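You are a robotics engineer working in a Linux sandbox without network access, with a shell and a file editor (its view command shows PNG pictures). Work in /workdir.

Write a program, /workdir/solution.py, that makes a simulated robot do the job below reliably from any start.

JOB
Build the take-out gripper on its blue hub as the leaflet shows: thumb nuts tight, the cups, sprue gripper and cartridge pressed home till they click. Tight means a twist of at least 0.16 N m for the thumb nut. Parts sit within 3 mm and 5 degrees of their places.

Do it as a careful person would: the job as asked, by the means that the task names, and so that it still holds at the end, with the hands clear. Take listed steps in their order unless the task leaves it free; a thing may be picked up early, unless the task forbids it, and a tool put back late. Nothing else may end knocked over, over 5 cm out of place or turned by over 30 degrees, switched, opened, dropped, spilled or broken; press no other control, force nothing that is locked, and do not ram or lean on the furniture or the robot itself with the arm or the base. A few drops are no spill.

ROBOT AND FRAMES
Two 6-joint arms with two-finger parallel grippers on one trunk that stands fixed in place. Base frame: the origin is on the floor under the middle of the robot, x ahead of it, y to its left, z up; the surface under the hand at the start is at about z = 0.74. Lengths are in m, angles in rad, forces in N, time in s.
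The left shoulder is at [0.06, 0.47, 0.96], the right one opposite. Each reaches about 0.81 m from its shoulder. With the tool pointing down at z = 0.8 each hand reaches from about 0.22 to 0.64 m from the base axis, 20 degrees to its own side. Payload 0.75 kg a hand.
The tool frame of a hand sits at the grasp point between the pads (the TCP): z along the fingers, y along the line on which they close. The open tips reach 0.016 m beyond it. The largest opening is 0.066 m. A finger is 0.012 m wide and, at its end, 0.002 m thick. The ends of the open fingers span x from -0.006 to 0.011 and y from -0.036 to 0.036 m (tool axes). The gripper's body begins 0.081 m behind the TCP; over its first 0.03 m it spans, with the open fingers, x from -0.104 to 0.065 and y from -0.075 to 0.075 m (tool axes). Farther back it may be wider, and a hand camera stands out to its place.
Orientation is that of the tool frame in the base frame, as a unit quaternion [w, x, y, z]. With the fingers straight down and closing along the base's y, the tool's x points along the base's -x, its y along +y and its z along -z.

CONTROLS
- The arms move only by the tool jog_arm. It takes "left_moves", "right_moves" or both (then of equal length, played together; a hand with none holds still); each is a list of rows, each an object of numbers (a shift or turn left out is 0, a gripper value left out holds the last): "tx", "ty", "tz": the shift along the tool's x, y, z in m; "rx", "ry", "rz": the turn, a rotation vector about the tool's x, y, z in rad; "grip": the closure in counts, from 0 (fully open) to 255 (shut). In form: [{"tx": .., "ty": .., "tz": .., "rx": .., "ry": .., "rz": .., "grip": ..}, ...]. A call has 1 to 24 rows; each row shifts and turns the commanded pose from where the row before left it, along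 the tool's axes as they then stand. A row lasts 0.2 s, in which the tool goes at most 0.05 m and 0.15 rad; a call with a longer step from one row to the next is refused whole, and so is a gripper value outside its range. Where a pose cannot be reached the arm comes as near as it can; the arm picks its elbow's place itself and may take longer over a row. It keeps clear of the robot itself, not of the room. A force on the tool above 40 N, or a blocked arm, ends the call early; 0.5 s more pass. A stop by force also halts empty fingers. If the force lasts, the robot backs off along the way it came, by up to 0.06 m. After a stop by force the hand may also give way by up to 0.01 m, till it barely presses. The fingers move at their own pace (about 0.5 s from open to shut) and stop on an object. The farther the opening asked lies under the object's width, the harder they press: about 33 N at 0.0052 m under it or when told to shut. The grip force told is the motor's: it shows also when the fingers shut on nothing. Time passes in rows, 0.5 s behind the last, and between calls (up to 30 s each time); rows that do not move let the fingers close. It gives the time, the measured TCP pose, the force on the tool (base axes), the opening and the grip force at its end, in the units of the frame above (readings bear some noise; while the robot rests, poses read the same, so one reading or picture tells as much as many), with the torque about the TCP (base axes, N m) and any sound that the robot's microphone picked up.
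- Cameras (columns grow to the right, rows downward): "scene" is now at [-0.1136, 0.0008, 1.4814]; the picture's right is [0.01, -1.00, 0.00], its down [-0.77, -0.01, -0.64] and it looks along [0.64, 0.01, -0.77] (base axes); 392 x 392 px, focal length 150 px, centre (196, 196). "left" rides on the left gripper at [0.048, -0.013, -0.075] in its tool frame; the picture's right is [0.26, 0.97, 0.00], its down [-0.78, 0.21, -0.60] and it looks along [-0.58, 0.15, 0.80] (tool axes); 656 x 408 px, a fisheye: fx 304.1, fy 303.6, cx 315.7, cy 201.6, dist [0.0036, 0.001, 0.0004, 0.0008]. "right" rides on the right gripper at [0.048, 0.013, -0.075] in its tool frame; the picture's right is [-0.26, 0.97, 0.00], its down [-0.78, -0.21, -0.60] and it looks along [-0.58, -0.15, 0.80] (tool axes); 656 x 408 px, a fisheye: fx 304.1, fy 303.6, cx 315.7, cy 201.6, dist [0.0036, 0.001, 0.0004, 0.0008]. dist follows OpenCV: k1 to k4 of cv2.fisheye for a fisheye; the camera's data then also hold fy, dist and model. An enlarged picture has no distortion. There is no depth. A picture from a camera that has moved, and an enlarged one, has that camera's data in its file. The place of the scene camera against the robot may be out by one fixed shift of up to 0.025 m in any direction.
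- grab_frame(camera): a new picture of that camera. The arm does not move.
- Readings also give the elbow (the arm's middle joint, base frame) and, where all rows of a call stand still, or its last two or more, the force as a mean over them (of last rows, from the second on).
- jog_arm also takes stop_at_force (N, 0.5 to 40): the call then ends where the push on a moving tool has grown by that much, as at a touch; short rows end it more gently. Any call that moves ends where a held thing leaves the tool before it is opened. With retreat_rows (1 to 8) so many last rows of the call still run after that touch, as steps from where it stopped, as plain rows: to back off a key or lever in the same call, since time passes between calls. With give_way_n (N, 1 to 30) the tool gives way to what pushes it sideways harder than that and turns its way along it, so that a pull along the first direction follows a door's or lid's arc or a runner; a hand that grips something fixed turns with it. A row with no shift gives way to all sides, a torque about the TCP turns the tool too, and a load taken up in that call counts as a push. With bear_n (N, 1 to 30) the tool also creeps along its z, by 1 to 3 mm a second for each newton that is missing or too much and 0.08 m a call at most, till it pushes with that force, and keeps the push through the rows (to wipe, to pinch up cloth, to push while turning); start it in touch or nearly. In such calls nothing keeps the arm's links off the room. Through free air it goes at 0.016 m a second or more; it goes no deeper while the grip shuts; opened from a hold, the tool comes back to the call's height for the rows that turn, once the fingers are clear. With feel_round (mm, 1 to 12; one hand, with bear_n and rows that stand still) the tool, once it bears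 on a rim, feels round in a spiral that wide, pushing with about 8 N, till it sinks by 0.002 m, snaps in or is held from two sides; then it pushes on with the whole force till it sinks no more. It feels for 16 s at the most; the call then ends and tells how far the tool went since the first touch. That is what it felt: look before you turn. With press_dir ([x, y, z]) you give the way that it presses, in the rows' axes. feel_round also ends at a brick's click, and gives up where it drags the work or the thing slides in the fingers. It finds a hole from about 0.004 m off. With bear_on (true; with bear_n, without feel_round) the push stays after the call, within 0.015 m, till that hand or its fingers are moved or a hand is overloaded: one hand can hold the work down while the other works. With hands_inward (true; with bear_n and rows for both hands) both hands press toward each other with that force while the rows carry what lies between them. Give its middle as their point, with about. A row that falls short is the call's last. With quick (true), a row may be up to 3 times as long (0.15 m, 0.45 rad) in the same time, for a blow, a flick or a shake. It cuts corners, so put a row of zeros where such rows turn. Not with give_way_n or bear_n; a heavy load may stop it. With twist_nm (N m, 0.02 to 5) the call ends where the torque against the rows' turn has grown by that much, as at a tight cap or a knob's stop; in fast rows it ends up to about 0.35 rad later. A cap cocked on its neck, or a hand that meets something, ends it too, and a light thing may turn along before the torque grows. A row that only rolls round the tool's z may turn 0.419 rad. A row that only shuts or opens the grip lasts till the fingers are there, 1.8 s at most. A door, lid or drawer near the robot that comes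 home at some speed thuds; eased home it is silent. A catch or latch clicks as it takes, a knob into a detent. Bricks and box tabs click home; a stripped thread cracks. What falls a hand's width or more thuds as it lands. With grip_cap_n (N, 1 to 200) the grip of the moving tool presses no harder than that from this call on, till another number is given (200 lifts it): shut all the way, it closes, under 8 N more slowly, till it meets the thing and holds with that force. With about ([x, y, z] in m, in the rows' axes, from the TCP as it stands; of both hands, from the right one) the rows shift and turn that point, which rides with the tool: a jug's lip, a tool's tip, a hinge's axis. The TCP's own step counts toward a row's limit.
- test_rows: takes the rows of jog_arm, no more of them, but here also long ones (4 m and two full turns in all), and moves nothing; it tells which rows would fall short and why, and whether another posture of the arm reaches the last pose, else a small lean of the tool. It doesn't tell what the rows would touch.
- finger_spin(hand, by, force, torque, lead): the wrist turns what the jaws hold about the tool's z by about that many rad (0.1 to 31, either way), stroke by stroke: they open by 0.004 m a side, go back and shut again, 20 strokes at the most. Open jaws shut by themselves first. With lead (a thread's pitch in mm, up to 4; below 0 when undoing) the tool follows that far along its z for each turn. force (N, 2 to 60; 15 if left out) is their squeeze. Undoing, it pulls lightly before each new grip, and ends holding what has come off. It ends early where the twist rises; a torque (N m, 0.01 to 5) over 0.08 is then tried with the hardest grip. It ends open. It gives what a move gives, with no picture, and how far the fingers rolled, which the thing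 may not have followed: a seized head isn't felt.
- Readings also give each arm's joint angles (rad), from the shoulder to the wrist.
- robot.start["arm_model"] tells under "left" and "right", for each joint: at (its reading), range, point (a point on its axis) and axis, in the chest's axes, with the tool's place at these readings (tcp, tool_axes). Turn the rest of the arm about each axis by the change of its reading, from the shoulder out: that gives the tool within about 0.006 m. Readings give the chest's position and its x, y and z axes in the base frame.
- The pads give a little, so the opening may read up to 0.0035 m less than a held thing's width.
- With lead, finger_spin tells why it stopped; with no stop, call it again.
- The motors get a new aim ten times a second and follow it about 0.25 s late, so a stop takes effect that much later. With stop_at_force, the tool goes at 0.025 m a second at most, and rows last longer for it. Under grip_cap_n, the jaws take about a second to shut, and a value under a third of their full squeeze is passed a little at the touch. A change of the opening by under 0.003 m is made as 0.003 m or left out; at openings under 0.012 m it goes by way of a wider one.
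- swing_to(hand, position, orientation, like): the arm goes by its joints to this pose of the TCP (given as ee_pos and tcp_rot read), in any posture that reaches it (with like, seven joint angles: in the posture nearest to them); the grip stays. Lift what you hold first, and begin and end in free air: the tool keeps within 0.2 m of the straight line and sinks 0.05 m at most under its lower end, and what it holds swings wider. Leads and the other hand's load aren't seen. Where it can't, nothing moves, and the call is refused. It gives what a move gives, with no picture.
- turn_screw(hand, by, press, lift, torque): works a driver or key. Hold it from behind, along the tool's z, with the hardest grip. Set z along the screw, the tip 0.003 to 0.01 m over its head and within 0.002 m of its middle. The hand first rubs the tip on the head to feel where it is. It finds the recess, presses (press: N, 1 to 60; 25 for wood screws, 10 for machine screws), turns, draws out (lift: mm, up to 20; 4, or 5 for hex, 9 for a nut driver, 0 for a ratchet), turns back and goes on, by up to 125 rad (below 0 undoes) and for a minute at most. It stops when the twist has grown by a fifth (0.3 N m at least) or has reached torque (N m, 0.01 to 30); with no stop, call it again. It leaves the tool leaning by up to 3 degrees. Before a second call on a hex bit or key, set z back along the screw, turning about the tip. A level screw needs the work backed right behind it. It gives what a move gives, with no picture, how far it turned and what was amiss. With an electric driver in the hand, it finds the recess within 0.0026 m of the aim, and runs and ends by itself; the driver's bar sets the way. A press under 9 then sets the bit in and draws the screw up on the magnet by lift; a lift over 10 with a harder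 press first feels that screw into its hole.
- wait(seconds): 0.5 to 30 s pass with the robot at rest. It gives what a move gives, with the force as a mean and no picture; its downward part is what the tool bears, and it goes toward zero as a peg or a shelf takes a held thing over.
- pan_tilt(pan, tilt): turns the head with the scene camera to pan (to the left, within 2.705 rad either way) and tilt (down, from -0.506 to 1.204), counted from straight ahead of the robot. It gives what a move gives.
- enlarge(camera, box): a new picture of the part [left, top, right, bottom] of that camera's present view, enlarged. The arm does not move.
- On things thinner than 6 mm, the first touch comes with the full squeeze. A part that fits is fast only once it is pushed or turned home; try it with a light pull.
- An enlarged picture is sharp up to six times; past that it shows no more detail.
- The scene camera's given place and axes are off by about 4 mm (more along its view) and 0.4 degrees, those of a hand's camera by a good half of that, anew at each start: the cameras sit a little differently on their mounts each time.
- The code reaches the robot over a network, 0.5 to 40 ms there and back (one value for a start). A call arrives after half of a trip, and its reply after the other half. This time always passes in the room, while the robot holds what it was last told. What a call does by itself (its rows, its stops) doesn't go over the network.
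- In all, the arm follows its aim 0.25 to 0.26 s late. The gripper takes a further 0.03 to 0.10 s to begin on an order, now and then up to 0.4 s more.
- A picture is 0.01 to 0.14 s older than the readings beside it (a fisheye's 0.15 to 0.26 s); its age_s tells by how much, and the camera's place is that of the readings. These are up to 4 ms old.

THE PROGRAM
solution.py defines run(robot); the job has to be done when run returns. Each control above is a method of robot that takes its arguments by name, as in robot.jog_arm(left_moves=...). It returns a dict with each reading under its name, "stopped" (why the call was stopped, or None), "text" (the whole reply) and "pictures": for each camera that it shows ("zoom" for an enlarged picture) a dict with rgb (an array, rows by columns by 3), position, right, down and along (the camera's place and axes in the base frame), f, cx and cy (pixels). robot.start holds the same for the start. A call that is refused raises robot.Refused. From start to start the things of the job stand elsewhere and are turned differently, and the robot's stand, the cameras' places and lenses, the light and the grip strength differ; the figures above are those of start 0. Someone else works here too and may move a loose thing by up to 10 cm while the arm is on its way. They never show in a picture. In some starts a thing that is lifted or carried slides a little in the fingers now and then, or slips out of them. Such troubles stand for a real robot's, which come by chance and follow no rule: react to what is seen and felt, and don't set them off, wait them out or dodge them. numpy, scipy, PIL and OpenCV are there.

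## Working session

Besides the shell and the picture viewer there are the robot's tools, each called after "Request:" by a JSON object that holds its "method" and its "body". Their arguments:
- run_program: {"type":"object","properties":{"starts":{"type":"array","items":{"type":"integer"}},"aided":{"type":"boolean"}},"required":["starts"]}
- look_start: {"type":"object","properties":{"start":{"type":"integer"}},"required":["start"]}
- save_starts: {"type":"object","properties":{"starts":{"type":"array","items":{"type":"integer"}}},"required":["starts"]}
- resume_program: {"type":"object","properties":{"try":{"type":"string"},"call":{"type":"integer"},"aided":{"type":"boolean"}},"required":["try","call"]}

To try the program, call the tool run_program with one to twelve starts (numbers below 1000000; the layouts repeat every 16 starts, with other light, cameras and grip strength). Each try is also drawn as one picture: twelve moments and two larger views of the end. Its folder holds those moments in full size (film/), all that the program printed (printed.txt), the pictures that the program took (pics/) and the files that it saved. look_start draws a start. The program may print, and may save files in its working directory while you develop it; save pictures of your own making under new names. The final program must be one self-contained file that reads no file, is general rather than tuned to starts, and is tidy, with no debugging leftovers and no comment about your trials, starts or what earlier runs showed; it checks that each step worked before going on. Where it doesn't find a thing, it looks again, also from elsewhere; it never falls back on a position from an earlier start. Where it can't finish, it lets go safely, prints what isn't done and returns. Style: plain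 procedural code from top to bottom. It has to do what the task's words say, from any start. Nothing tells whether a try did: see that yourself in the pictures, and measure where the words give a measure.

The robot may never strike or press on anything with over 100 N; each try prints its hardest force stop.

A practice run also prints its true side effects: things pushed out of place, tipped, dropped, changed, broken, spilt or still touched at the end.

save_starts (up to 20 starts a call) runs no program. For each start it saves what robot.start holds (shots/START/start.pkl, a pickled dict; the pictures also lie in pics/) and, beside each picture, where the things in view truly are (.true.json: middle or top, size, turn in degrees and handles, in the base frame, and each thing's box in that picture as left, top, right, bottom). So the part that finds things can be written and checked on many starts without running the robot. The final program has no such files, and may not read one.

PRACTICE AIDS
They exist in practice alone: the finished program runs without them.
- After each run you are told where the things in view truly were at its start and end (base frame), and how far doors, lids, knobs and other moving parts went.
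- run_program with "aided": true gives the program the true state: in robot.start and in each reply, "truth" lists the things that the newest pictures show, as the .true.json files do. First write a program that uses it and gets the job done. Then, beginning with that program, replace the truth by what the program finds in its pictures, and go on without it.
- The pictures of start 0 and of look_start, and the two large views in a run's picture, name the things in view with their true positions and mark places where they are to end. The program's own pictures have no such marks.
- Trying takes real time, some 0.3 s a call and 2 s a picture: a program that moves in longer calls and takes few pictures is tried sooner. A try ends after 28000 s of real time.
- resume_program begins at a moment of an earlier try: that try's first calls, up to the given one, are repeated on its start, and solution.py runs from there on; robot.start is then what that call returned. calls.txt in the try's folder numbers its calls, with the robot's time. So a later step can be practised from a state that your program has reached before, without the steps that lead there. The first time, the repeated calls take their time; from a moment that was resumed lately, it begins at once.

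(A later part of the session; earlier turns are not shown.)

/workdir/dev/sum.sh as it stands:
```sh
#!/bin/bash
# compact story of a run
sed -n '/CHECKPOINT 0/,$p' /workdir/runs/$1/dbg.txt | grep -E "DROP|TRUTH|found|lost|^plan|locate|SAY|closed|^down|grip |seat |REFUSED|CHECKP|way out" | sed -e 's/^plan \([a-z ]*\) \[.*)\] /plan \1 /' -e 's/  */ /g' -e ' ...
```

Request:
{"method": "run_program", "body": {"starts": [72,73,74,75,76,77,78,79,80,81,82,83], "aided": true}}

```text
start 72: the program ran to its end; ended at 1925 s after 1437 calls; force stops 0; side effects: none; picture: runs/034_start72/film.png
truly, at the start (base frame, m): cup rail middle [0.538, 0.093, 0.771], turned -84.0 degrees; cup rail middle [0.637, 0.049, 0.771], turned -63.0 degrees; thumb nut middle [0.508, 0.219, 0.747], turned -116.0 degrees; suction cup middle [0.486, -0.291, 0.763], turned -92.0 degrees; suction cup middle [0.484, -0.355, 0.763], turned -92.0 degrees; thumb nut middle [0.415, 0.098, 0.747], turned -71.0 degrees; suction cup middle [0.55, -0.294, 0.763], turned -92.0 degrees; suction cup middle [0.548, -0.358, 0.763], turned -92.0 degrees; sprue gripper middle [0.391, -0.166, 0.78], turned -80.0 degrees; vacuum cartridge middle [0.404, -0.233, 0.771], turned -80.0 degrees; parts block middle [0.397, -0.2, 0.749], turned -80.0 degrees
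truly, at the end (base frame, m): cup rail middle [0.557, -0.066, 0.837], turned -90.0 degrees; cup rail middle [0.473, -0.064, 0.837], turned -90.0 degrees; thumb nut middle [0.473, -0.065, 0.833], turned -162.0 degrees; suction cup middle [0.473, -0.021, 0.876], turned -72.0 degrees; suction cup middle [0.473, -0.108, 0.876], turned -62.0 degrees; thumb nut middle [0.557, -0.065, 0.833], turned -153.0 degrees; suction cup middle [0.557, -0.022, 0.876], turned -32.0 degrees; suction cup middle [0.557, -0.109, 0.876], turned -71.0 degrees; sprue gripper middle [0.515, -0.065, 0.828], turned -90.0 degrees; vacuum cartridge middle [0.607, -0.065, 0.819], turned -12.0 degrees; parts block middle [0.396, -0.202, 0.749], turned -79.0 degrees; filter middle [0.485, 0.565, 0.771], turned -90.0 degrees; scrap tray middle [0.525, 0.44, 0.755], turned -90.0 degrees; peg board middle [0.514, -0.326, 0.748], turned -92.0 degrees; filter block middle [0.485, 0.565, 0.749], turned -90.0 degrees
[1437] The take-out gripper is built.

start 73: the program ran to its end; ended at 1893 s after 1424 calls; force stops 0; side effects: none; picture: runs/034_start73/film.png
truly, at the start (base frame, m): cup rail middle [0.532, 0.111, 0.771], turned -111.0 degrees; cup rail middle [0.617, 0.146, 0.771], turned -102.0 degrees; thumb nut middle [0.392, 0.114, 0.747], turned -57.0 degrees; suction cup middle [0.54, -0.21, 0.763], turned -122.0 degrees; suction cup middle [0.506, -0.265, 0.763], turned -122.0 degrees; thumb nut middle [0.466, 0.13, 0.747], turned -57.0 degrees; suction cup middle [0.594, -0.244, 0.763], turned -122.0 degrees; suction cup middle [0.56, -0.298, 0.763], turned -122.0 degrees; sprue gripper middle [0.38, -0.183, 0.78], turned -118.0 degrees; vacuum cartridge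 middle [0.348, -0.243, 0.771], turned -118.0 degrees; parts block middle [0.364, -0.213, 0.749], turned -118.0 degrees; peg board middle [0.55, -0.254, 0.748], turned -122.0 degrees
truly, at the end (base frame, m): cup rail middle [0.557, -0.065, 0.837], turned -90.0 degrees; cup rail middle [0.473, -0.065, 0.837], turned -90.0 degrees; thumb nut middle [0.557, -0.065, 0.833], turned -121.0 degrees; suction cup middle [0.473, -0.021, 0.876], turned -101.0 degrees; suction cup middle [0.473, -0.108, 0.876], turned -105.0 degrees; thumb nut middle [0.473, -0.065, 0.833], turned -94.0 degrees; suction cup middle [0.557, -0.022, 0.876], turned -132.0 degrees; suction cup middle [0.557, -0.109, 0.876], turned -111.0 degrees; sprue gripper middle [0.515, -0.065, 0.828], turned -90.0 degrees; vacuum cartridge middle [0.607, -0.065, 0.819], turned -38.0 degrees; parts block middle [0.364, -0.214, 0.749], turned -118.0 degrees; scrap tray middle [0.525, 0.44, 0.755], turned -90.0 degrees; filter block middle [0.485, 0.565, 0.749], turned -90.0 degrees; peg board middle [0.549, -0.256, 0.748], turned -122.0 degrees; clogged filter middle [0.615, 0.565, 0.765], turned -90.0 degrees
[1424] The take-out gripper is built.

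start 74: the program ran to its end; ended at 1726 s after 1253 calls; force stops 0; side effects: none; picture: runs/034_start74/film.png
truly, at the start (base frame, m): cup rail middle [0.519, 0.17, 0.771], turned -104.0 degrees; cup rail middle [0.638, 0.063, 0.771], turned -117.0 degrees; thumb nut middle [0.391, 0.087, 0.747], turned -90.0 degrees; suction cup middle [0.506, -0.303, 0.763], turned -53.0 degrees; suction cup middle [0.544, -0.355, 0.763], turned -53.0 degrees; thumb nut middle [0.495, 0.058, 0.747], turned -125.0 degrees; suction cup middle [0.557, -0.265, 0.763], turned -53.0 degrees; suction cup middle [0.595, -0.316, 0.763], turned -53.0 degrees; sprue gripper middle [0.344, -0.195, 0.78], turned -61.0 degrees; vacuum cartridge middle [0.377, -0.255, 0.771], turned -61.0 degrees; parts block middle [0.36, -0.225, 0.749], turned -61.0 degrees; peg board middle [0.55, -0.31, 0.748], turned -53.0 degrees
truly, at the end (base frame, m): cup rail middle [0.557, -0.066, 0.837], turned -90.0 degrees; cup rail middle [0.473, -0.066, 0.837], turned -90.0 degrees; thumb nut middle [0.557, -0.065, 0.833], turned -106.0 degrees; suction cup middle [0.473, -0.109, 0.876], turned -21.0 degrees; thumb nut middle [0.473, -0.065, 0.833], turned -162.0 degrees; suction cup middle [0.473, -0.022, 0.876], turned -22.0 degrees; suction cup middle [0.557, -0.022, 0.876], turned -61.0 degrees; sprue gripper middle [0.515, -0.065, 0.828], turned -90.0 degrees; vacuum cartridge middle [0.607, -0.065, 0.819], turned -109.0 degrees; parts block middle [0.359, -0.225, 0.749], turned -62.0 degrees; scrap tray middle [0.525, 0.44, 0.755], turned -90.0 degrees; filter block middle [0.485, 0.565, 0.749], turned -90.0 degrees; peg board middle [0.547, -0.313, 0.748], turned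 -54.0 degrees
[1253] The take-out gripper is built.

start 75: the program ran to its end; ended at 3024 s after 2441 calls; force stops 1, the hardest at 40 N; side effects: none; picture: runs/034_start75/film.png
truly, at the start (base frame, m): cup rail middle [0.51, 0.091, 0.771], turned -84.0 degrees; cup rail middle [0.616, 0.019, 0.771], turned -90.0 degrees; thumb nut middle [0.338, 0.078, 0.747], turned -66.0 degrees; suction cup middle [0.47, -0.197, 0.763], turned -85.0 degrees; suction cup middle [0.476, -0.261, 0.763], turned -85.0 degrees; thumb nut middle [0.45, 0.098, 0.747], turned -123.0 degrees; suction cup middle [0.539, -0.255, 0.763], turned -85.0 degrees; sprue gripper middle [0.341, -0.208, 0.78], turned -88.0 degrees; vacuum cartridge middle [0.343, -0.276, 0.771], turned -88.0 degrees; parts block middle [0.342, -0.242, 0.749], turned -88.0 degrees; peg board middle [0.504, -0.226, 0.748], turned -85.0 degrees
truly, at the end (base frame, m): cup rail middle [0.557, -0.066, 0.837], turned -90.0 degrees; cup rail middle [0.473, -0.064, 0.837], turned -89.0 degrees; thumb nut middle [0.557, -0.065, 0.833], turned -89.0 degrees; suction cup middle [0.47, -0.197, 0.763], turned -85.0 degrees; thumb nut middle [0.473, -0.065, 0.835], turned -118.0 degrees; suction cup middle [0.533, -0.191, 0.763], turned -85.0 degrees; sprue gripper middle [0.341, -0.208, 0.78], turned -88.0 degrees; vacuum cartridge middle [0.343, -0.276, 0.771], turned -88.0 degrees; parts block middle [0.342, -0.242, 0.749], turned -88.0 degrees; scrap tray middle [0.525, 0.44, 0.755], turned -90.0 degrees; filter block middle [0.485, 0.565, 0.749], turned -90.0 degrees; peg board middle [0.504, -0.226, 0.748], turned -85.0 degrees
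[374] Trying again: the cup rail would not enter its seat.
[1299] Trying again: the thumb nut is not where it was.
[1386] Trying again: the fingers missed the thumb nut on its stud.
[1432] Trying again: the fingers missed the thumb nut on its stud.
[1478] Trying again: the fingers missed the thumb nut on its stud.
[1524] Trying again: the fingers missed the thumb nut on its stud.
[1570] Trying again: the fingers missed the thumb nut on its stud.
[2023] Trying again: the thumb nut did not come tight.
[2063] Trying again: the fingers missed the thumb nut on its stud.
[2109] Trying again: the fingers missed the thumb nut on its stud.
[2155] Trying again: the fingers missed the thumb nut on its stud.
[2201] Trying again: the fingers missed the thumb nut on its stud.
[2247] Trying again: the fingers missed the thumb nut on its stud.
[2293] Trying again: the fingers missed the thumb nut on its stud.
[2339] Trying again: the fingers missed the thumb nut on its stud.
[2385] Trying again: the fingers missed the thumb nut on its stud.
[2431] Trying again: the fingers missed the thumb nut on its stud.
[2441] Stopped: the thumb nut could not be fitted. Not done: thumb nut, suction cup, suction cup, suction cup, suction cup, sprue gripper, vacuum cartridge.

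start 76: the program ran to its end; ended at 1740 s after 1314 calls; force stops 0; side effects: none; picture: runs/034_start76/film.png
truly, at the start (base frame, m): cup rail middle [0.537, 0.135, 0.771], turned -96.0 degrees; cup rail middle [0.616, 0.133, 0.771], turned -92.0 degrees; thumb nut middle [0.48, 0.183, 0.747], turned -74.0 degrees; suction cup middle [0.543, -0.195, 0.763], turned -104.0 degrees; suction cup middle [0.527, -0.257, 0.763], turned -104.0 degrees; thumb nut middle [0.38, 0.04, 0.747], turned -58.0 degrees; suction cup middle [0.605, -0.211, 0.763], turned -104.0 degrees; suction cup middle [0.589, -0.273, 0.763], turned -104.0 degrees; sprue gripper middle [0.359, -0.115, 0.78], turned -81.0 degrees; vacuum cartridge middle [0.369, -0.182, 0.771], turned -81.0 degrees; parts block middle [0.364, -0.149, 0.749], turned -81.0 degrees; peg board middle [0.566, -0.234, 0.748], turned -104.0 degrees
truly, at the end (base frame, m): cup rail middle [0.557, -0.065, 0.837], turned -90.0 degrees; cup rail middle [0.473, -0.066, 0.837], turned -90.0 degrees; thumb nut middle [0.473, -0.065, 0.833], turned -121.0 degrees; suction cup middle [0.473, -0.022, 0.876], turned -85.0 degrees; suction cup middle [0.473, -0.109, 0.876], turned -84.0 degrees; thumb nut middle [0.557, -0.065, 0.833], turned -78.0 degrees; suction cup middle [0.557, -0.021, 0.876], turned -64.0 degrees; suction cup middle [0.557, -0.108, 0.876], turned -95.0 degrees; sprue gripper middle [0.515, -0.065, 0.828], turned -90.0 degrees; vacuum cartridge middle [0.607, -0.065, 0.819], turned -34.0 degrees; scrap tray middle [0.525, 0.44, 0.755], turned -90.0 degrees; parts block middle [0.363, -0.151, 0.749], turned -81.0 degrees; filter block middle [0.485, 0.565, 0.749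], turned -90.0 degrees; peg board middle [0.564, -0.236, 0.748], turned -104.0 degrees; clogged filter middle [0.615, 0.565, 0.765], turned -90.0 degrees
[1314] The take-out gripper is built.

start 77: the program ran to its end; ended at 1763 s after 1287 calls; force stops 0; side effects: none; picture: runs/034_start77/film.png
truly, at the start (base frame, m): cup rail middle [0.533, 0.111, 0.771], turned -87.0 degrees; cup rail middle [0.588, 0.175, 0.771], turned -98.0 degrees; thumb nut middle [0.413, 0.111, 0.747], turned -58.0 degrees; suction cup middle [0.535, -0.262, 0.763], turned -110.0 degrees; suction cup middle [0.513, -0.322, 0.763], turned -110.0 degrees; thumb nut middle [0.366, -0.009, 0.747], turned -105.0 degrees; suction cup middle [0.595, -0.284, 0.763], turned -110.0 degrees; suction cup middle [0.573, -0.345, 0.763], turned -110.0 degrees; sprue gripper middle [0.395, -0.227, 0.78], turned -120.0 degrees; vacuum cartridge middle [0.362, -0.286, 0.771], turned -120.0 degrees; parts block middle [0.378, -0.256, 0.749], turned -120.0 degrees; peg board middle [0.554, -0.303, 0.748], turned -110.0 degrees
truly, at the end (base frame, m): cup rail middle [0.557, -0.065, 0.837], turned -90.0 degrees; cup rail middle [0.473, -0.065, 0.837], turned -90.0 degrees; thumb nut middle [0.473, -0.065, 0.833], turned -88.0 degrees; suction cup middle [0.473, -0.022, 0.876], turned -82.0 degrees; suction cup middle [0.557, -0.108, 0.876], turned -91.0 degrees; thumb nut middle [0.557, -0.065, 0.833], turned -113.0 degrees; suction cup middle [0.557, -0.021, 0.876], turned -118.0 degrees; suction cup middle [0.473, -0.109, 0.876], turned -84.0 degrees; sprue gripper middle [0.515, -0.065, 0.828], turned -90.0 degrees; vacuum cartridge middle [0.607, -0.065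, 0.819], turned -50.0 degrees; parts block middle [0.378, -0.257, 0.749], turned -120.0 degrees; filter middle [0.485, 0.565, 0.771], turned -90.0 degrees; scrap tray middle [0.525, 0.44, 0.755], turned -90.0 degrees; filter block middle [0.485, 0.565, 0.749], turned -90.0 degrees; peg board middle [0.553, -0.304, 0.748], turned -111.0 degrees
[634] Trying again: the thumb nut is not where it was.
[1287] The take-out gripper is built.

start 78: the program ran to its end; ended at 1738 s after 1323 calls; force stops 0; side effects: none; picture: runs/034_start78/film.png
truly, at the start (base frame, m): cup rail middle [0.498, 0.12, 0.771], turned -90.0 degrees; cup rail middle [0.587, 0.087, 0.771], turned -95.0 degrees; thumb nut middle [0.559, 0.194, 0.747], turned -65.0 degrees; suction cup middle [0.515, -0.299, 0.763], turned -73.0 degrees; suction cup middle [0.534, -0.36, 0.763], turned -73.0 degrees; thumb nut middle [0.342, -0.007, 0.747], turned -112.0 degrees; suction cup middle [0.577, -0.28, 0.763], turned -73.0 degrees; suction cup middle [0.595, -0.342, 0.763], turned -73.0 degrees; sprue gripper middle [0.432, -0.208, 0.78], turned -101.0 degrees; vacuum cartridge middle [0.419, -0.275, 0.771], turned -101.0 degrees; parts block middle [0.425, -0.241, 0.749], turned -101.0 degrees; peg board middle [0.555, -0.32, 0.748], turned -73.0 degrees
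truly, at the end (base frame, m): cup rail middle [0.557, -0.065, 0.837], turned -90.0 degrees; cup rail middle [0.473, -0.064, 0.837], turned -90.0 degrees; thumb nut middle [0.473, -0.065, 0.833], turned -113.0 degrees; suction cup middle [0.473, -0.108, 0.876], turned -53.0 degrees; suction cup middle [0.557, -0.109, 0.876], turned -54.0 degrees; thumb nut middle [0.557, -0.065, 0.833], turned -159.0 degrees; suction cup middle [0.557, -0.022, 0.876], turned -84.0 degrees; suction cup middle [0.473, -0.021, 0.876], turned -43.0 degrees; sprue gripper middle [0.515, -0.065, 0.828], turned -90.0 degrees; vacuum cartridge middle [0.607, -0.065, 0.819], turned -151.0 degrees; parts block middle [0.424, -0.243, 0.749], turned -100.0 degrees; filter middle [0.485, 0.565, 0.771], turned -90.0 degrees; scrap tray middle [0.525, 0.44, 0.755], turned -90.0 degrees; filter block middle [0.485, 0.565, 0.749], turned -90.0 degrees; peg board middle [0.555, -0.323, 0.748], turned -73.0 degrees; clogged filter middle [0.615, 0.565, 0.765], turned -90.0 degrees
[323] Trying again: the right hand was stopped: stopped in row 8 (right hand): the held thing left the tool; the commanded pose is now the measured one.
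[1323] The take-out gripper is built.

start 79: the program ran to its end; ended at 1668 s after 1255 calls; force stops 0; side effects: none; picture: runs/034_start79/film.png
truly, at the start (base frame, m): cup rail middle [0.407, 0.139, 0.771], turned -101.0 degrees; cup rail middle [0.584, 0.076, 0.771], turned -58.0 degrees; thumb nut middle [0.475, 0.187, 0.747], turned -112.0 degrees; suction cup middle [0.578, -0.268, 0.763], turned -105.0 degrees; suction cup middle [0.562, -0.33, 0.763], turned -105.0 degrees; thumb nut middle [0.352, 0.001, 0.747], turned -84.0 degrees; suction cup middle [0.64, -0.284, 0.763], turned -105.0 degrees; suction cup middle [0.624, -0.346, 0.763], turned -105.0 degrees; sprue gripper middle [0.418, -0.215, 0.78], turned -54.0 degrees; vacuum cartridge middle [0.458, -0.27, 0.771], turned -54.0 degrees; parts block middle [0.438, -0.242, 0.749], turned -54.0 degrees
truly, at the end (base frame, m): cup rail middle [0.557, -0.065, 0.837], turned -90.0 degrees; cup rail middle [0.473, -0.066, 0.837], turned -90.0 degrees; thumb nut middle [0.473, -0.065, 0.833], turned -112.0 degrees; suction cup middle [0.557, -0.109, 0.876], turned -85.0 degrees; suction cup middle [0.473, -0.109, 0.876], turned -84.0 degrees; thumb nut middle [0.557, -0.065, 0.833], turned -89.0 degrees; suction cup middle [0.557, -0.022, 0.876], turned -104.0 degrees; suction cup middle [0.473, -0.022, 0.876], turned -65.0 degrees; sprue gripper middle [0.515, -0.065, 0.828], turned -89.0 degrees; vacuum cartridge middle [0.607, -0.065, 0.819], turned 16.0 degrees; parts block middle [0.438, -0.242, 0.749], turned -54.0 degrees; scrap tray middle [0.525, 0.44, 0.755], turned -90.0 degrees; filter middle [0.485, 0.565, 0.771], turned -90.0 degrees; filter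 block middle [0.485, 0.565, 0.749], turned -90.0 degrees; peg board middle [0.601, -0.308, 0.748], turned -104.0 degrees
[214] Trying again: the right hand was stopped: stopped in row 3 (right hand): the held thing left the tool; the commanded pose is now the measured one.
[622] Trying again: the left hand was stopped: stopped in row 13 (left hand): the held thing left the tool; the commanded pose is now the measured one.
[1255] The take-out gripper is built.

start 80: the program ran to its end; ended at 1692 s after 1239 calls; force stops 0; side effects: none; picture: runs/034_start80/film.png
truly, at the start (base frame, m): cup rail middle [0.547, 0.144, 0.771], turned -85.0 degrees; cup rail middle [0.592, 0.13, 0.771], turned -87.0 degrees; thumb nut middle [0.424, 0.143, 0.747], turned -73.0 degrees; suction cup middle [0.513, -0.211, 0.763], turned -86.0 degrees; suction cup middle [0.518, -0.275, 0.763], turned -86.0 degrees; thumb nut middle [0.487, 0.082, 0.747], turned -64.0 degrees; suction cup middle [0.577, -0.207, 0.763], turned -86.0 degrees; suction cup middle [0.581, -0.271, 0.763], turned -86.0 degrees; sprue gripper middle [0.375, -0.142, 0.78], turned -89.0 degrees; vacuum cartridge middle [0.376, -0.21, 0.771], turned -89.0 degrees; parts block middle [0.376, -0.176, 0.749], turned -89.0 degrees; peg board middle [0.547, -0.241, 0.748], turned -86.0 degrees; gripper leaflet middle [0.738, 0.037, 0.873], turned -92.0 degrees
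truly, at the end (base frame, m): cup rail middle [0.557, -0.065, 0.837], turned -90.0 degrees; cup rail middle [0.473, -0.066, 0.837], turned -90.0 degrees; thumb nut middle [0.557, -0.065, 0.833], turned -127.0 degrees; suction cup middle [0.557, -0.108, 0.876], turned -76.0 degrees; suction cup middle [0.473, -0.109, 0.876], turned -63.0 degrees; thumb nut middle [0.473, -0.065, 0.833], turned -91.0 degrees; suction cup middle [0.557, -0.021, 0.876], turned -106.0 degrees; suction cup middle [0.473, -0.022, 0.876], turned -55.0 degrees; sprue gripper middle [0.515, -0.065, 0.828], turned -90.0 degrees; vacuum cartridge middle [0.607, -0.065, 0.819], turned -149.0 degrees; parts block middle [0.374, -0.176, 0.749], turned -89.0 degrees; filter middle [0.485, 0.565, 0.771], turned -90.0 degrees; scrap tray middle [0.525, 0.44, 0.755], turned -90.0 degrees; filter block middle [0.485, 0.565, 0.749], turned -90.0 degrees; peg board middle [0.545, -0.242, 0.748], turned -85.0 degrees
[1239] The take-out gripper is built.

start 81: the program ran to its end; ended at 1701 s after 1256 calls; force stops 0; side effects: none; picture: runs/034_start81/film.png
truly, at the start (base frame, m): cup rail middle [0.408, 0.115, 0.771], turned -93.0 degrees; cup rail middle [0.574, 0.17, 0.771], turned -60.0 degrees; thumb nut middle [0.459, 0.183, 0.747], turned -91.0 degrees; suction cup middle [0.498, -0.185, 0.763], turned -86.0 degrees; suction cup middle [0.503, -0.249, 0.763], turned -86.0 degrees; thumb nut middle [0.486, 0.082, 0.747], turned -71.0 degrees; suction cup middle [0.562, -0.18, 0.763], turned -86.0 degrees; suction cup middle [0.567, -0.244, 0.763], turned -86.0 degrees; sprue gripper middle [0.345, -0.186, 0.78], turned -72.0 degrees; vacuum cartridge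 middle [0.365, -0.251, 0.771], turned -72.0 degrees; parts block middle [0.355, -0.219, 0.749], turned -72.0 degrees; peg board middle [0.532, -0.215, 0.748], turned -86.0 degrees
truly, at the end (base frame, m): cup rail middle [0.557, -0.065, 0.837], turned -90.0 degrees; cup rail middle [0.473, -0.065, 0.837], turned -90.0 degrees; thumb nut middle [0.557, -0.065, 0.833], turned -141.0 degrees; suction cup middle [0.473, -0.109, 0.876], turned -135.0 degrees; suction cup middle [0.473, -0.022, 0.876], turned -67.0 degrees; thumb nut middle [0.473, -0.065, 0.833], turned -96.0 degrees; suction cup middle [0.557, -0.022, 0.876], turned -106.0 degrees; sprue gripper middle [0.515, -0.065, 0.828], turned -90.0 degrees; vacuum cartridge middle [0.607, -0.065, 0.819], turned -13.0 degrees; parts block middle [0.354, -0.222, 0.749], turned -72.0 degrees; filter middle [0.485, 0.565, 0.771], turned -90.0 degrees; scrap tray middle [0.525, 0.44, 0.755], turned -90.0 degrees; filter block middle [0.485, 0.565, 0.749], turned -90.0 degrees; peg board middle [0.529, -0.217, 0.748], turned -85.0 degrees
[1256] The take-out gripper is built.

start 82: the program ran to its end; ended at 1854 s after 1416 calls; force stops 0; side effects: none; picture: runs/034_start82/film.png
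truly, at the start (base frame, m): cup rail middle [0.527, 0.109, 0.771], turned -92.0 degrees; cup rail middle [0.574, 0.119, 0.771], turned -96.0 degrees; thumb nut middle [0.563, 0.216, 0.747], turned -123.0 degrees; suction cup middle [0.529, -0.275, 0.763], turned -89.0 degrees; suction cup middle [0.53, -0.339, 0.763], turned -89.0 degrees; thumb nut middle [0.35, 0.025, 0.747], turned -60.0 degrees; suction cup middle [0.593, -0.275, 0.763], turned -89.0 degrees; suction cup middle [0.593, -0.339, 0.763], turned -89.0 degrees; sprue gripper middle [0.391, -0.199, 0.78], turned -77.0 degrees; vacuum cartridge middle [0.407, -0.265, 0.771], turned -77.0 degrees; parts block middle [0.399, -0.232, 0.749], turned -77.0 degrees; peg board middle [0.561, -0.307, 0.748], turned -89.0 degrees
truly, at the end (base frame, m): cup rail middle [0.557, -0.065, 0.837], turned -89.0 degrees; cup rail middle [0.473, -0.065, 0.837], turned -90.0 degrees; thumb nut middle [0.473, -0.065, 0.833], turned 169.0 degrees; suction cup middle [0.473, -0.022, 0.876], turned -60.0 degrees; suction cup middle [0.557, -0.109, 0.876], turned -70.0 degrees; thumb nut middle [0.557, -0.065, 0.833], turned -66.0 degrees; suction cup middle [0.557, -0.022, 0.876], turned -99.0 degrees; suction cup middle [0.473, -0.109, 0.876], turned -60.0 degrees; sprue gripper middle [0.515, -0.065, 0.828], turned -90.0 degrees; vacuum cartridge middle [0.607, -0.065, 0.819], turned -134.0 degrees; parts block middle [0.4, -0.232, 0.749], turned -75.0 degrees; filter middle [0.485, 0.565, 0.771], turned -90.0 degrees; scrap tray middle [0.525, 0.44, 0.755], turned -90.0 degrees; filter block middle [0.485, 0.565, 0.749], turned -90.0 degrees; peg board middle [0.559, -0.306, 0.748], turned -89.0 degrees
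[787] Trying again: the thumb nut is not where it was.
[1416] The take-out gripper is built.

start 83: the program ran to its end; ended at 1871 s after 1347 calls; force stops 0; side effects: none; picture: runs/034_start83/film.png
truly, at the start (base frame, m): cup rail middle [0.539, 0.147, 0.771], turned -100.0 degrees; cup rail middle [0.591, 0.136, 0.771], turned -96.0 degrees; thumb nut middle [0.383, 0.169, 0.747], turned -113.0 degrees; thumb nut middle [0.399, -0.003, 0.747], turned -121.0 degrees; sprue gripper middle [0.424, -0.145, 0.78], turned -74.0 degrees; vacuum cartridge middle [0.443, -0.211, 0.771], turned -74.0 degrees; parts block middle [0.434, -0.178, 0.749], turned -74.0 degrees
truly, at the end (base frame, m): cup rail middle [0.557, -0.066, 0.837], turned -91.0 degrees; cup rail middle [0.473, -0.065, 0.837], turned -90.0 degrees; thumb nut middle [0.473, -0.065, 0.833], turned -151.0 degrees; suction cup middle [0.557, -0.109, 0.876], turned -55.0 degrees; suction cup middle [0.473, -0.022, 0.876], turned -35.0 degrees; thumb nut middle [0.557, -0.065, 0.833], turned -151.0 degrees; suction cup middle [0.557, -0.022, 0.876], turned -48.0 degrees; suction cup middle [0.473, -0.109, 0.876], turned -36.0 degrees; sprue gripper middle [0.515, -0.065, 0.828], turned -90.0 degrees; vacuum cartridge middle [0.607, -0.065, 0.819], turned -22.0 degrees; filter middle [0.485, 0.565, 0.771], turned -90.0 degrees; scrap tray middle [0.525, 0.44, 0.755], turned -90.0 degrees; filter block middle [0.485, 0.565, 0.749], turned -90.0 degrees; parts block middle [0.433, -0.179, 0.749], turned -74.0 degrees; peg board middle [0.628, -0.291, 0.748], turned -66.0 degrees
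[300] Trying again: the thumb nut is not where it was.
[1347] The take-out gripper is built.
```

```bash
cd /workdir && wc -l src/* && dev/sum.sh 034_start75 | head -150
```

```text
   69 src/10_geometry.py
   70 src/20_shapes.py
   81 src/25_parts.py
  188 src/30_vision.py
  346 src/40_arm.py
   97 src/45_scene.py
  235 src/50_handling.py
  149 src/52_survey.py
  146 src/55_plan.py
  334 src/58_job.py
 1715 total
CHECKPOINT 0 85 106.3 real 183 cpu 25
plan cup rail left m7.9 y44 t0>0 h-44>-50 start [-0.0 0.1] goal [-0.1 0.1 0. ]
 [98] locate cup rail 0.9 [-0.0 0.0 -1.6 0. 0. -0.0] lean 0
 [102] locate cup rail 0.9 [-0.2 0.2 -0.4 0. 0. -0.0] lean 0
closed 0.0133 32.5 [ 0.0 -0.2 0.5] [ 4.3 -3.6 -0.1]
 [110] grip cup rail 0.9 [-0.4 0.2 0.2 0.1 0.3 -0.1]
 [114] grip cup rail 0.9 [ 0.1 -0.0 -0.2 -0.0 -0.1 0. ]
down [ 0.1 -0.3 -1.2 -0.0 -0.0 -0.0] [-0.3 0.5 6.6]
plan cup rail right m1.5 y0 t33>33 h90>90 start [-0.1 0.1] goal [0.0 0. 0.0]
 [138] locate cup rail 0.9 [ 0.1 6.6 0.4 0. 0. -0.0] lean 0
 [142] locate cup rail 0.8 [-1.1 -0.7 -0.0 0. 0. 0.0] lean 0
closed 0.0197 32.8 [0.0 0.2 0.4] [ 3.9 4.9 -0.5]
 [150] grip cup rail 0.7 [ 0.4 -2.9 -0.1 -0.2 0.5 0.2 ]
 [154] grip cup rail 0.7 [ 0.0 -0.0 0. 0.0 0.1 -0.2 ]
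 [157] grip cup rail 0.7 [-0. -0. 0. -0.0 0. -0.0]
 [168] grip cup rail 0.7 [-0.0 -0.0 -0. 0.0 -0.0 -0.0]
 [179] grip cup rail 0.7 [ 0. -0.0 -0.0 0.0 0.0 -0.0]
 [190] grip cup rail 0.7 [-0.0 0.0 -0.0 0.0 0.0 -0.0]
 [201] grip cup rail 0.7 [-0.0 0.0 -0. -0. -0. -0.0]
 [212] grip cup rail 0.7 [-0.0 -0.0 -0.0 0.0 0.0 -0.0]
 [223] grip cup rail 0.7 [ 0.0 0.0 -0.0 -0. 0.0 -0.0]
 [234] grip cup rail 0.7 [-0.0 -0. -0.0 -0. 0. -0.0]
 [245] grip cup rail 0.7 [-0.0 -0.0 -0.0 0.0 0.0 -0.0]
 [256] grip cup rail 0.7 [ 0. 0. -0.0 0.0 0.0 -0.0]
 [267] grip cup rail 0.7 [-0.0 -0.0 -0.0 0.0 -0. -0.0]
 [278] grip cup rail 0.7 [-0.0 0.0 -0.0 -0.0 0.0 -0.0]
 [289] grip cup rail 0.7 [-0.0 -0. -0.0 -0. -0.0 -0.0]
 [300] grip cup rail 0.7 [-0.0 0. -0.0 -0. 0.0 -0.0]
 [311] grip cup rail 0.7 [-0.0 -0.0 -0.0 0.0 0. -0.0]
 [322] grip cup rail 0.7 [ 0. 0.0 -0.0 -0.0 0.0 -0.0]
 [333] grip cup rail 0.7 [ 0. 0.0 -0.0 0. 0.0 -0.0]
 [344] grip cup rail 0.7 [-0.0 -0.0 -0.0 0.0 0.0 -0.0]
 [355] grip cup rail 0.7 [-0.0 -0.0 -0.0 -0. 0.0 0. ]
 [366] grip cup rail 0.7 [ 0. 0.0 -0.0 -0. 0.0 -0.0]
SAY [374] the cup rail would not enter its seat.
 [379] grip cup rail 0.7 [-0.0 0.1 0.0 -0.1 0.0 0.0]
down [ 0.0 0.8 0.9 0.3 0.0 -0.0] [-3.2 -6.6 8.8]
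plan cup rail right m1.5 y0 t33>33 h10>90 start [-0.1 0.0] goal [0.0 0. 0.0]
 [403] locate cup rail 0.9 [-2.5 0.2 1.9 0. 0. 0.4] lean 0
 [407] locate cup rail 0.7 [ 2.0 -0.2 -0.8 0. 0. -0.0] lean 0
closed 0.0197 32.8 [ 0.2 -0.0 0.7] [-0.1 -0.5 2.5]
 [417] grip cup rail 0.7 [-0.0 -2.9 -0.2 -0.3 0.3 -0.1]
 [422] grip cup rail 0.6 [ 0.1 -0.1 -0.0 0.1 0.0 -0.1]
 [425] grip cup rail 0.7 [-0.0 -0. 0.0 -0. 0.0 -0. ]
 [436] grip cup rail 0.7 [ 0.0 0.0 -0. 0. 0.0 -0.0]
 [447] grip cup rail 0.7 [-0.0 0.0 -0.0 0. 0.0 -0.0]
 [458] grip cup rail 0.7 [-0.0 -0.0 -0.0 0. -0.0 0. ]
 [469] grip cup rail 0.7 [ 0.0 0.0 -0.0 0. 0.0 -0.0]
 [480] grip cup rail 0.7 [ 0. -0. -0.0 -0.0 0.0 -0. ]
 [491] grip cup rail 0.7 [-0.0 0. -0. 0.0 -0.0 -0.0]
 [502] grip cup rail 0.7 [ 0. -0.0 -0.0 0.0 0.0 -0.0]
 [513] grip cup rail 0.7 [ 0.0 -0.0 -0. 0. 0. -0. ]
 [524] grip cup rail 0.7 [ 0. 0.0 -0. -0.0 0. -0.0]
 [535] grip cup rail 0.7 [-0.0 -0. -0.0 0. 0.0 -0.0]
 [546] grip cup rail 0.7 [-0. -0. -0.0 0. 0.0 -0.0]
 [557] grip cup rail 0.7 [-0. -0. -0.0 0.0 0.0 -0.0]
 [568] grip cup rail 0.7 [-0.0 -0. -0.0 0. 0.0 -0.0]
 [579] grip cup rail 0.7 [-0.0 0. -0.0 -0.0 0.0 -0.0]
 [590] grip cup rail 0.7 [-0.0 -0. -0.0 -0. 0.0 -0.0]
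 [601] grip cup rail 0.7 [-0.0 -0.0 -0.0 0.0 0.0 -0. ]
 [612] grip cup rail 0.7 [ 0.0 -0. -0.0 0. 0.0 -0.0]
 [623] grip cup rail 0.7 [-0. 0. -0.0 -0.0 0.0 -0.0]
 [644] seat cup rail 0.9 [ 1.4 -1.1 -1.3 0. 0. 0.0]
CHECKPOINT 1 644 None real 682 cpu 70
plan cup rail left m5.4 y44 t30>30 h-39>-80 start [0.1 0.0] goal [-0.1 0.0 0. ]
 [661] locate cup rail 0.9 [ 0.0 0.7 -1.8 0. 0. -0.2] lean 0
 [665] locate cup rail 0.9 [-0.3 -0.1 -0.0 0. 0. -0. ] lean 0
closed 0.0133 32.9 [0.4 0.2 0.4] [-7.0 5.6 0.9]
 [673] grip cup rail 0.9 [-0.6 0.0 -0.4 0.2 0.6 0.1]
 way out [ 9. 15.5 0. ] [0. 0. 0.]
 [678] grip cup rail 0.9 [ 0.0 -0.0 -0.0 -0.1 0.0 0.0]
down [ 1.7 -1.3 -0.0 -0.0 -0.6 -0.1 ] [-1.2 0.7 5.5]
plan cup rail right m5.9 y0 t3>3 h49>90 start [-0.1 0.0] goal [-0.0 0. 0.0]
 [702] locate cup rail 0.9 [-1.2 1.0 -1.4 0. 0. 0.1] lean 0
 [706] locate cup rail 0.9 [ 0.1 -0.9 -0.0 0. 0. 0.0] lean 0
closed 0.0197 33.0 [-0.0 0.6 0.1] [0.8 1.2 3.2]
 [720] grip cup rail 0.8 [ 0.3 -3.0 0.1 -0.0 -0.0 -0.3]
 [724] grip cup rail 0.8 [ 0.0 -0.0 -0.0 0.1 0.0 -0.0]
 [727] grip cup rail 0.8 [-0. 0.0 -0.0 -0.0 -0. 0. ]
 [743] seat cup rail 0.8 [ 2.1 0.6 -0.0 0. 0. 0.3]
CHECKPOINT 2 743 None real 766 cpu 83
plan thumb nut right m4.2 y0 t21>21 h60>60 start [-0.1 0.1] goal [0.0 0. 0.0]
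 [760] locate thumb nut 0.8 [ 5. 2.2 0.8 0. 0. -0. ] lean 0
 [764] locate thumb nut 0.8 [-1.5 -0.2 -0.7 0. 0. -0. ] lean 0
closed 0.0224 33.4 [-0.0 0.9 0.3 ] [0.2 0.6 4.4]
 [774] grip thumb nut 0.6 [ 0.7 -2.9 -1.3 0. 0. -0. ]
 [779] grip thumb nut 0.6 [ 0.0 0. -0. 0. 0. -0. ]
 [782] grip thumb nut 0.6 [-0.0 0. 0.0 0. 0. -0. ]
 [798] seat thumb nut 0.8 [-0.7 -1.3 5.6 0. 0. -0. ]
 [1278] seat thumb nut 0.7 [-0.7 -1.6 -0.5 0. 0. 0. ]
CHECKPOINT 3 1278 None real 1271 cpu 97
plan thumb nut left m7.9 y0 t0>0 h-40>-60 start [-0.0 0.1] goal [-0.2 0.0 0. ]
 [1295] locate thumb nut 0.7 [-0.4 0.0 0.6 0. 0. 0. ] lean 0
 [1299] locate thumb nut 0.0 [0. 0. 0. 0. 0. 0.] lean 0
SAY [1299] the thumb nut is not where it was.
 found thumb nut 1.0 [-130.7 113.0 0. 0. 0. -0. ]
plan thumb nut right m6.3 y0 t9>9 h50>50 start [-0.1 0.1] goal [-0.0 0. 0.0]
 [1316] locate thumb nut 0.8 [ 0.7 1.1 -0.3 0. 0. 0. ] lean 0
 [1320] locate thumb nut 0.8 [-0.4 0.0 -1.2 0. 0. -0. ] lean 0
closed 0.0228 33.0 [ 0.4 -0.0 0.3] [ 5.2 7.5 -0.5]
 [1328] grip thumb nut 0.8 [-0.3 -3.2 -0.1 -0. -0. 0. ]
 [1332] grip thumb nut 0.8 [ 0.0 0. -0.1 -0. -0. 0. ]
 [1335] grip thumb nut 0.8 [ 0.0 0.0 -0.0 -0. -0. 0. ]
 [1346] grip thumb nut 0.8 [ 0.1 -0.0 -0.2 -0. -0. 0. ]
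 [1362] seat thumb nut 0.8 [ 1.3 -0.8 7.5 0. 0. -0. ]
SAY [1386] the fingers missed the thumb nut on its stud.
 [1408] seat thumb nut 0.8 [ 1.4 -0.8 7.4 0. 0. -0. ]
SAY [1432] the fingers missed the thumb nut on its stud.
 [1454] seat thumb nut 0.8 [ 1.2 -0.8 7.6 0. 0. 0. ]
SAY [1478] the fingers missed the thumb nut on its stud.
 [1500] seat thumb nut 0.8 [ 1.4 -0.7 7.6 0. 0. 0. ]
SAY [1524] the fingers missed the thumb nut on its stud.
 [1546] seat thumb nut 0.8 [ 1.5 -0.7 7.4 0. 0. 0. ]
SAY [1570] the fingers missed the thumb nut on its stud.
 [1592] seat thumb nut 0.8 [ 1.6 -0.7 7.4 0. 0. -0. ]
SAY [2023] the thumb nut did not come tight.
 [2039] seat thumb nut 0.7 [ 1.4 -0.8 1.5 0. 0. -0. ]
SAY [2063] the fingers missed the thumb nut on its stud.
 [2085] seat thumb nut 0.7 [ 1.4 -0.9 1.9 0. 0. -0. ]
SAY [2109] the fingers missed the thumb nut on its stud.
 [2131] seat thumb nut 0.6 [ 1.2 -1.1 2.2 0. 0. 0. ]
SAY [2155] the fingers missed the thumb nut on its stud.
 [2177] seat thumb nut 0.7 [ 1.4 -0.8 2.4 0. 0. 0. ]
SAY [2201] the fingers missed the thumb nut on its stud.
 [2223] seat thumb nut 0.6 [ 1.8 -1.1 2.1 0. 0. 0. ]
SAY [2247] the fingers missed the thumb nut on its stud.
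 [2269] seat thumb nut 0.6 [ 1.7 -1.0 2.4 0. 0. -0. ]
SAY [2293] the fingers missed the thumb nut on its stud.
 [2315] seat thumb nut 0.7 [ 1.5 -0.8 2.7 0. 0. 0. ]
SAY [2339] the fingers missed the thumb nut on its stud.
 [2361] seat thumb nut 0.7 [ 1.7 -0.6 2.6 0. 0. -0. ]
SAY [2385] the fingers missed the thumb nut on its stud.
 [2407] seat thumb nut 0.7 [ 1.4 -0.9 2.8 0. 0. -0. ]
SAY [2431] the fingers missed the thumb nut on its stud.
SAY [2441] Stopped: the thumb nut could not be fitted. Not done: thumb nut, suction cup, suction cup, suction cup, suction cup, sprue gripper, vacuum 
```

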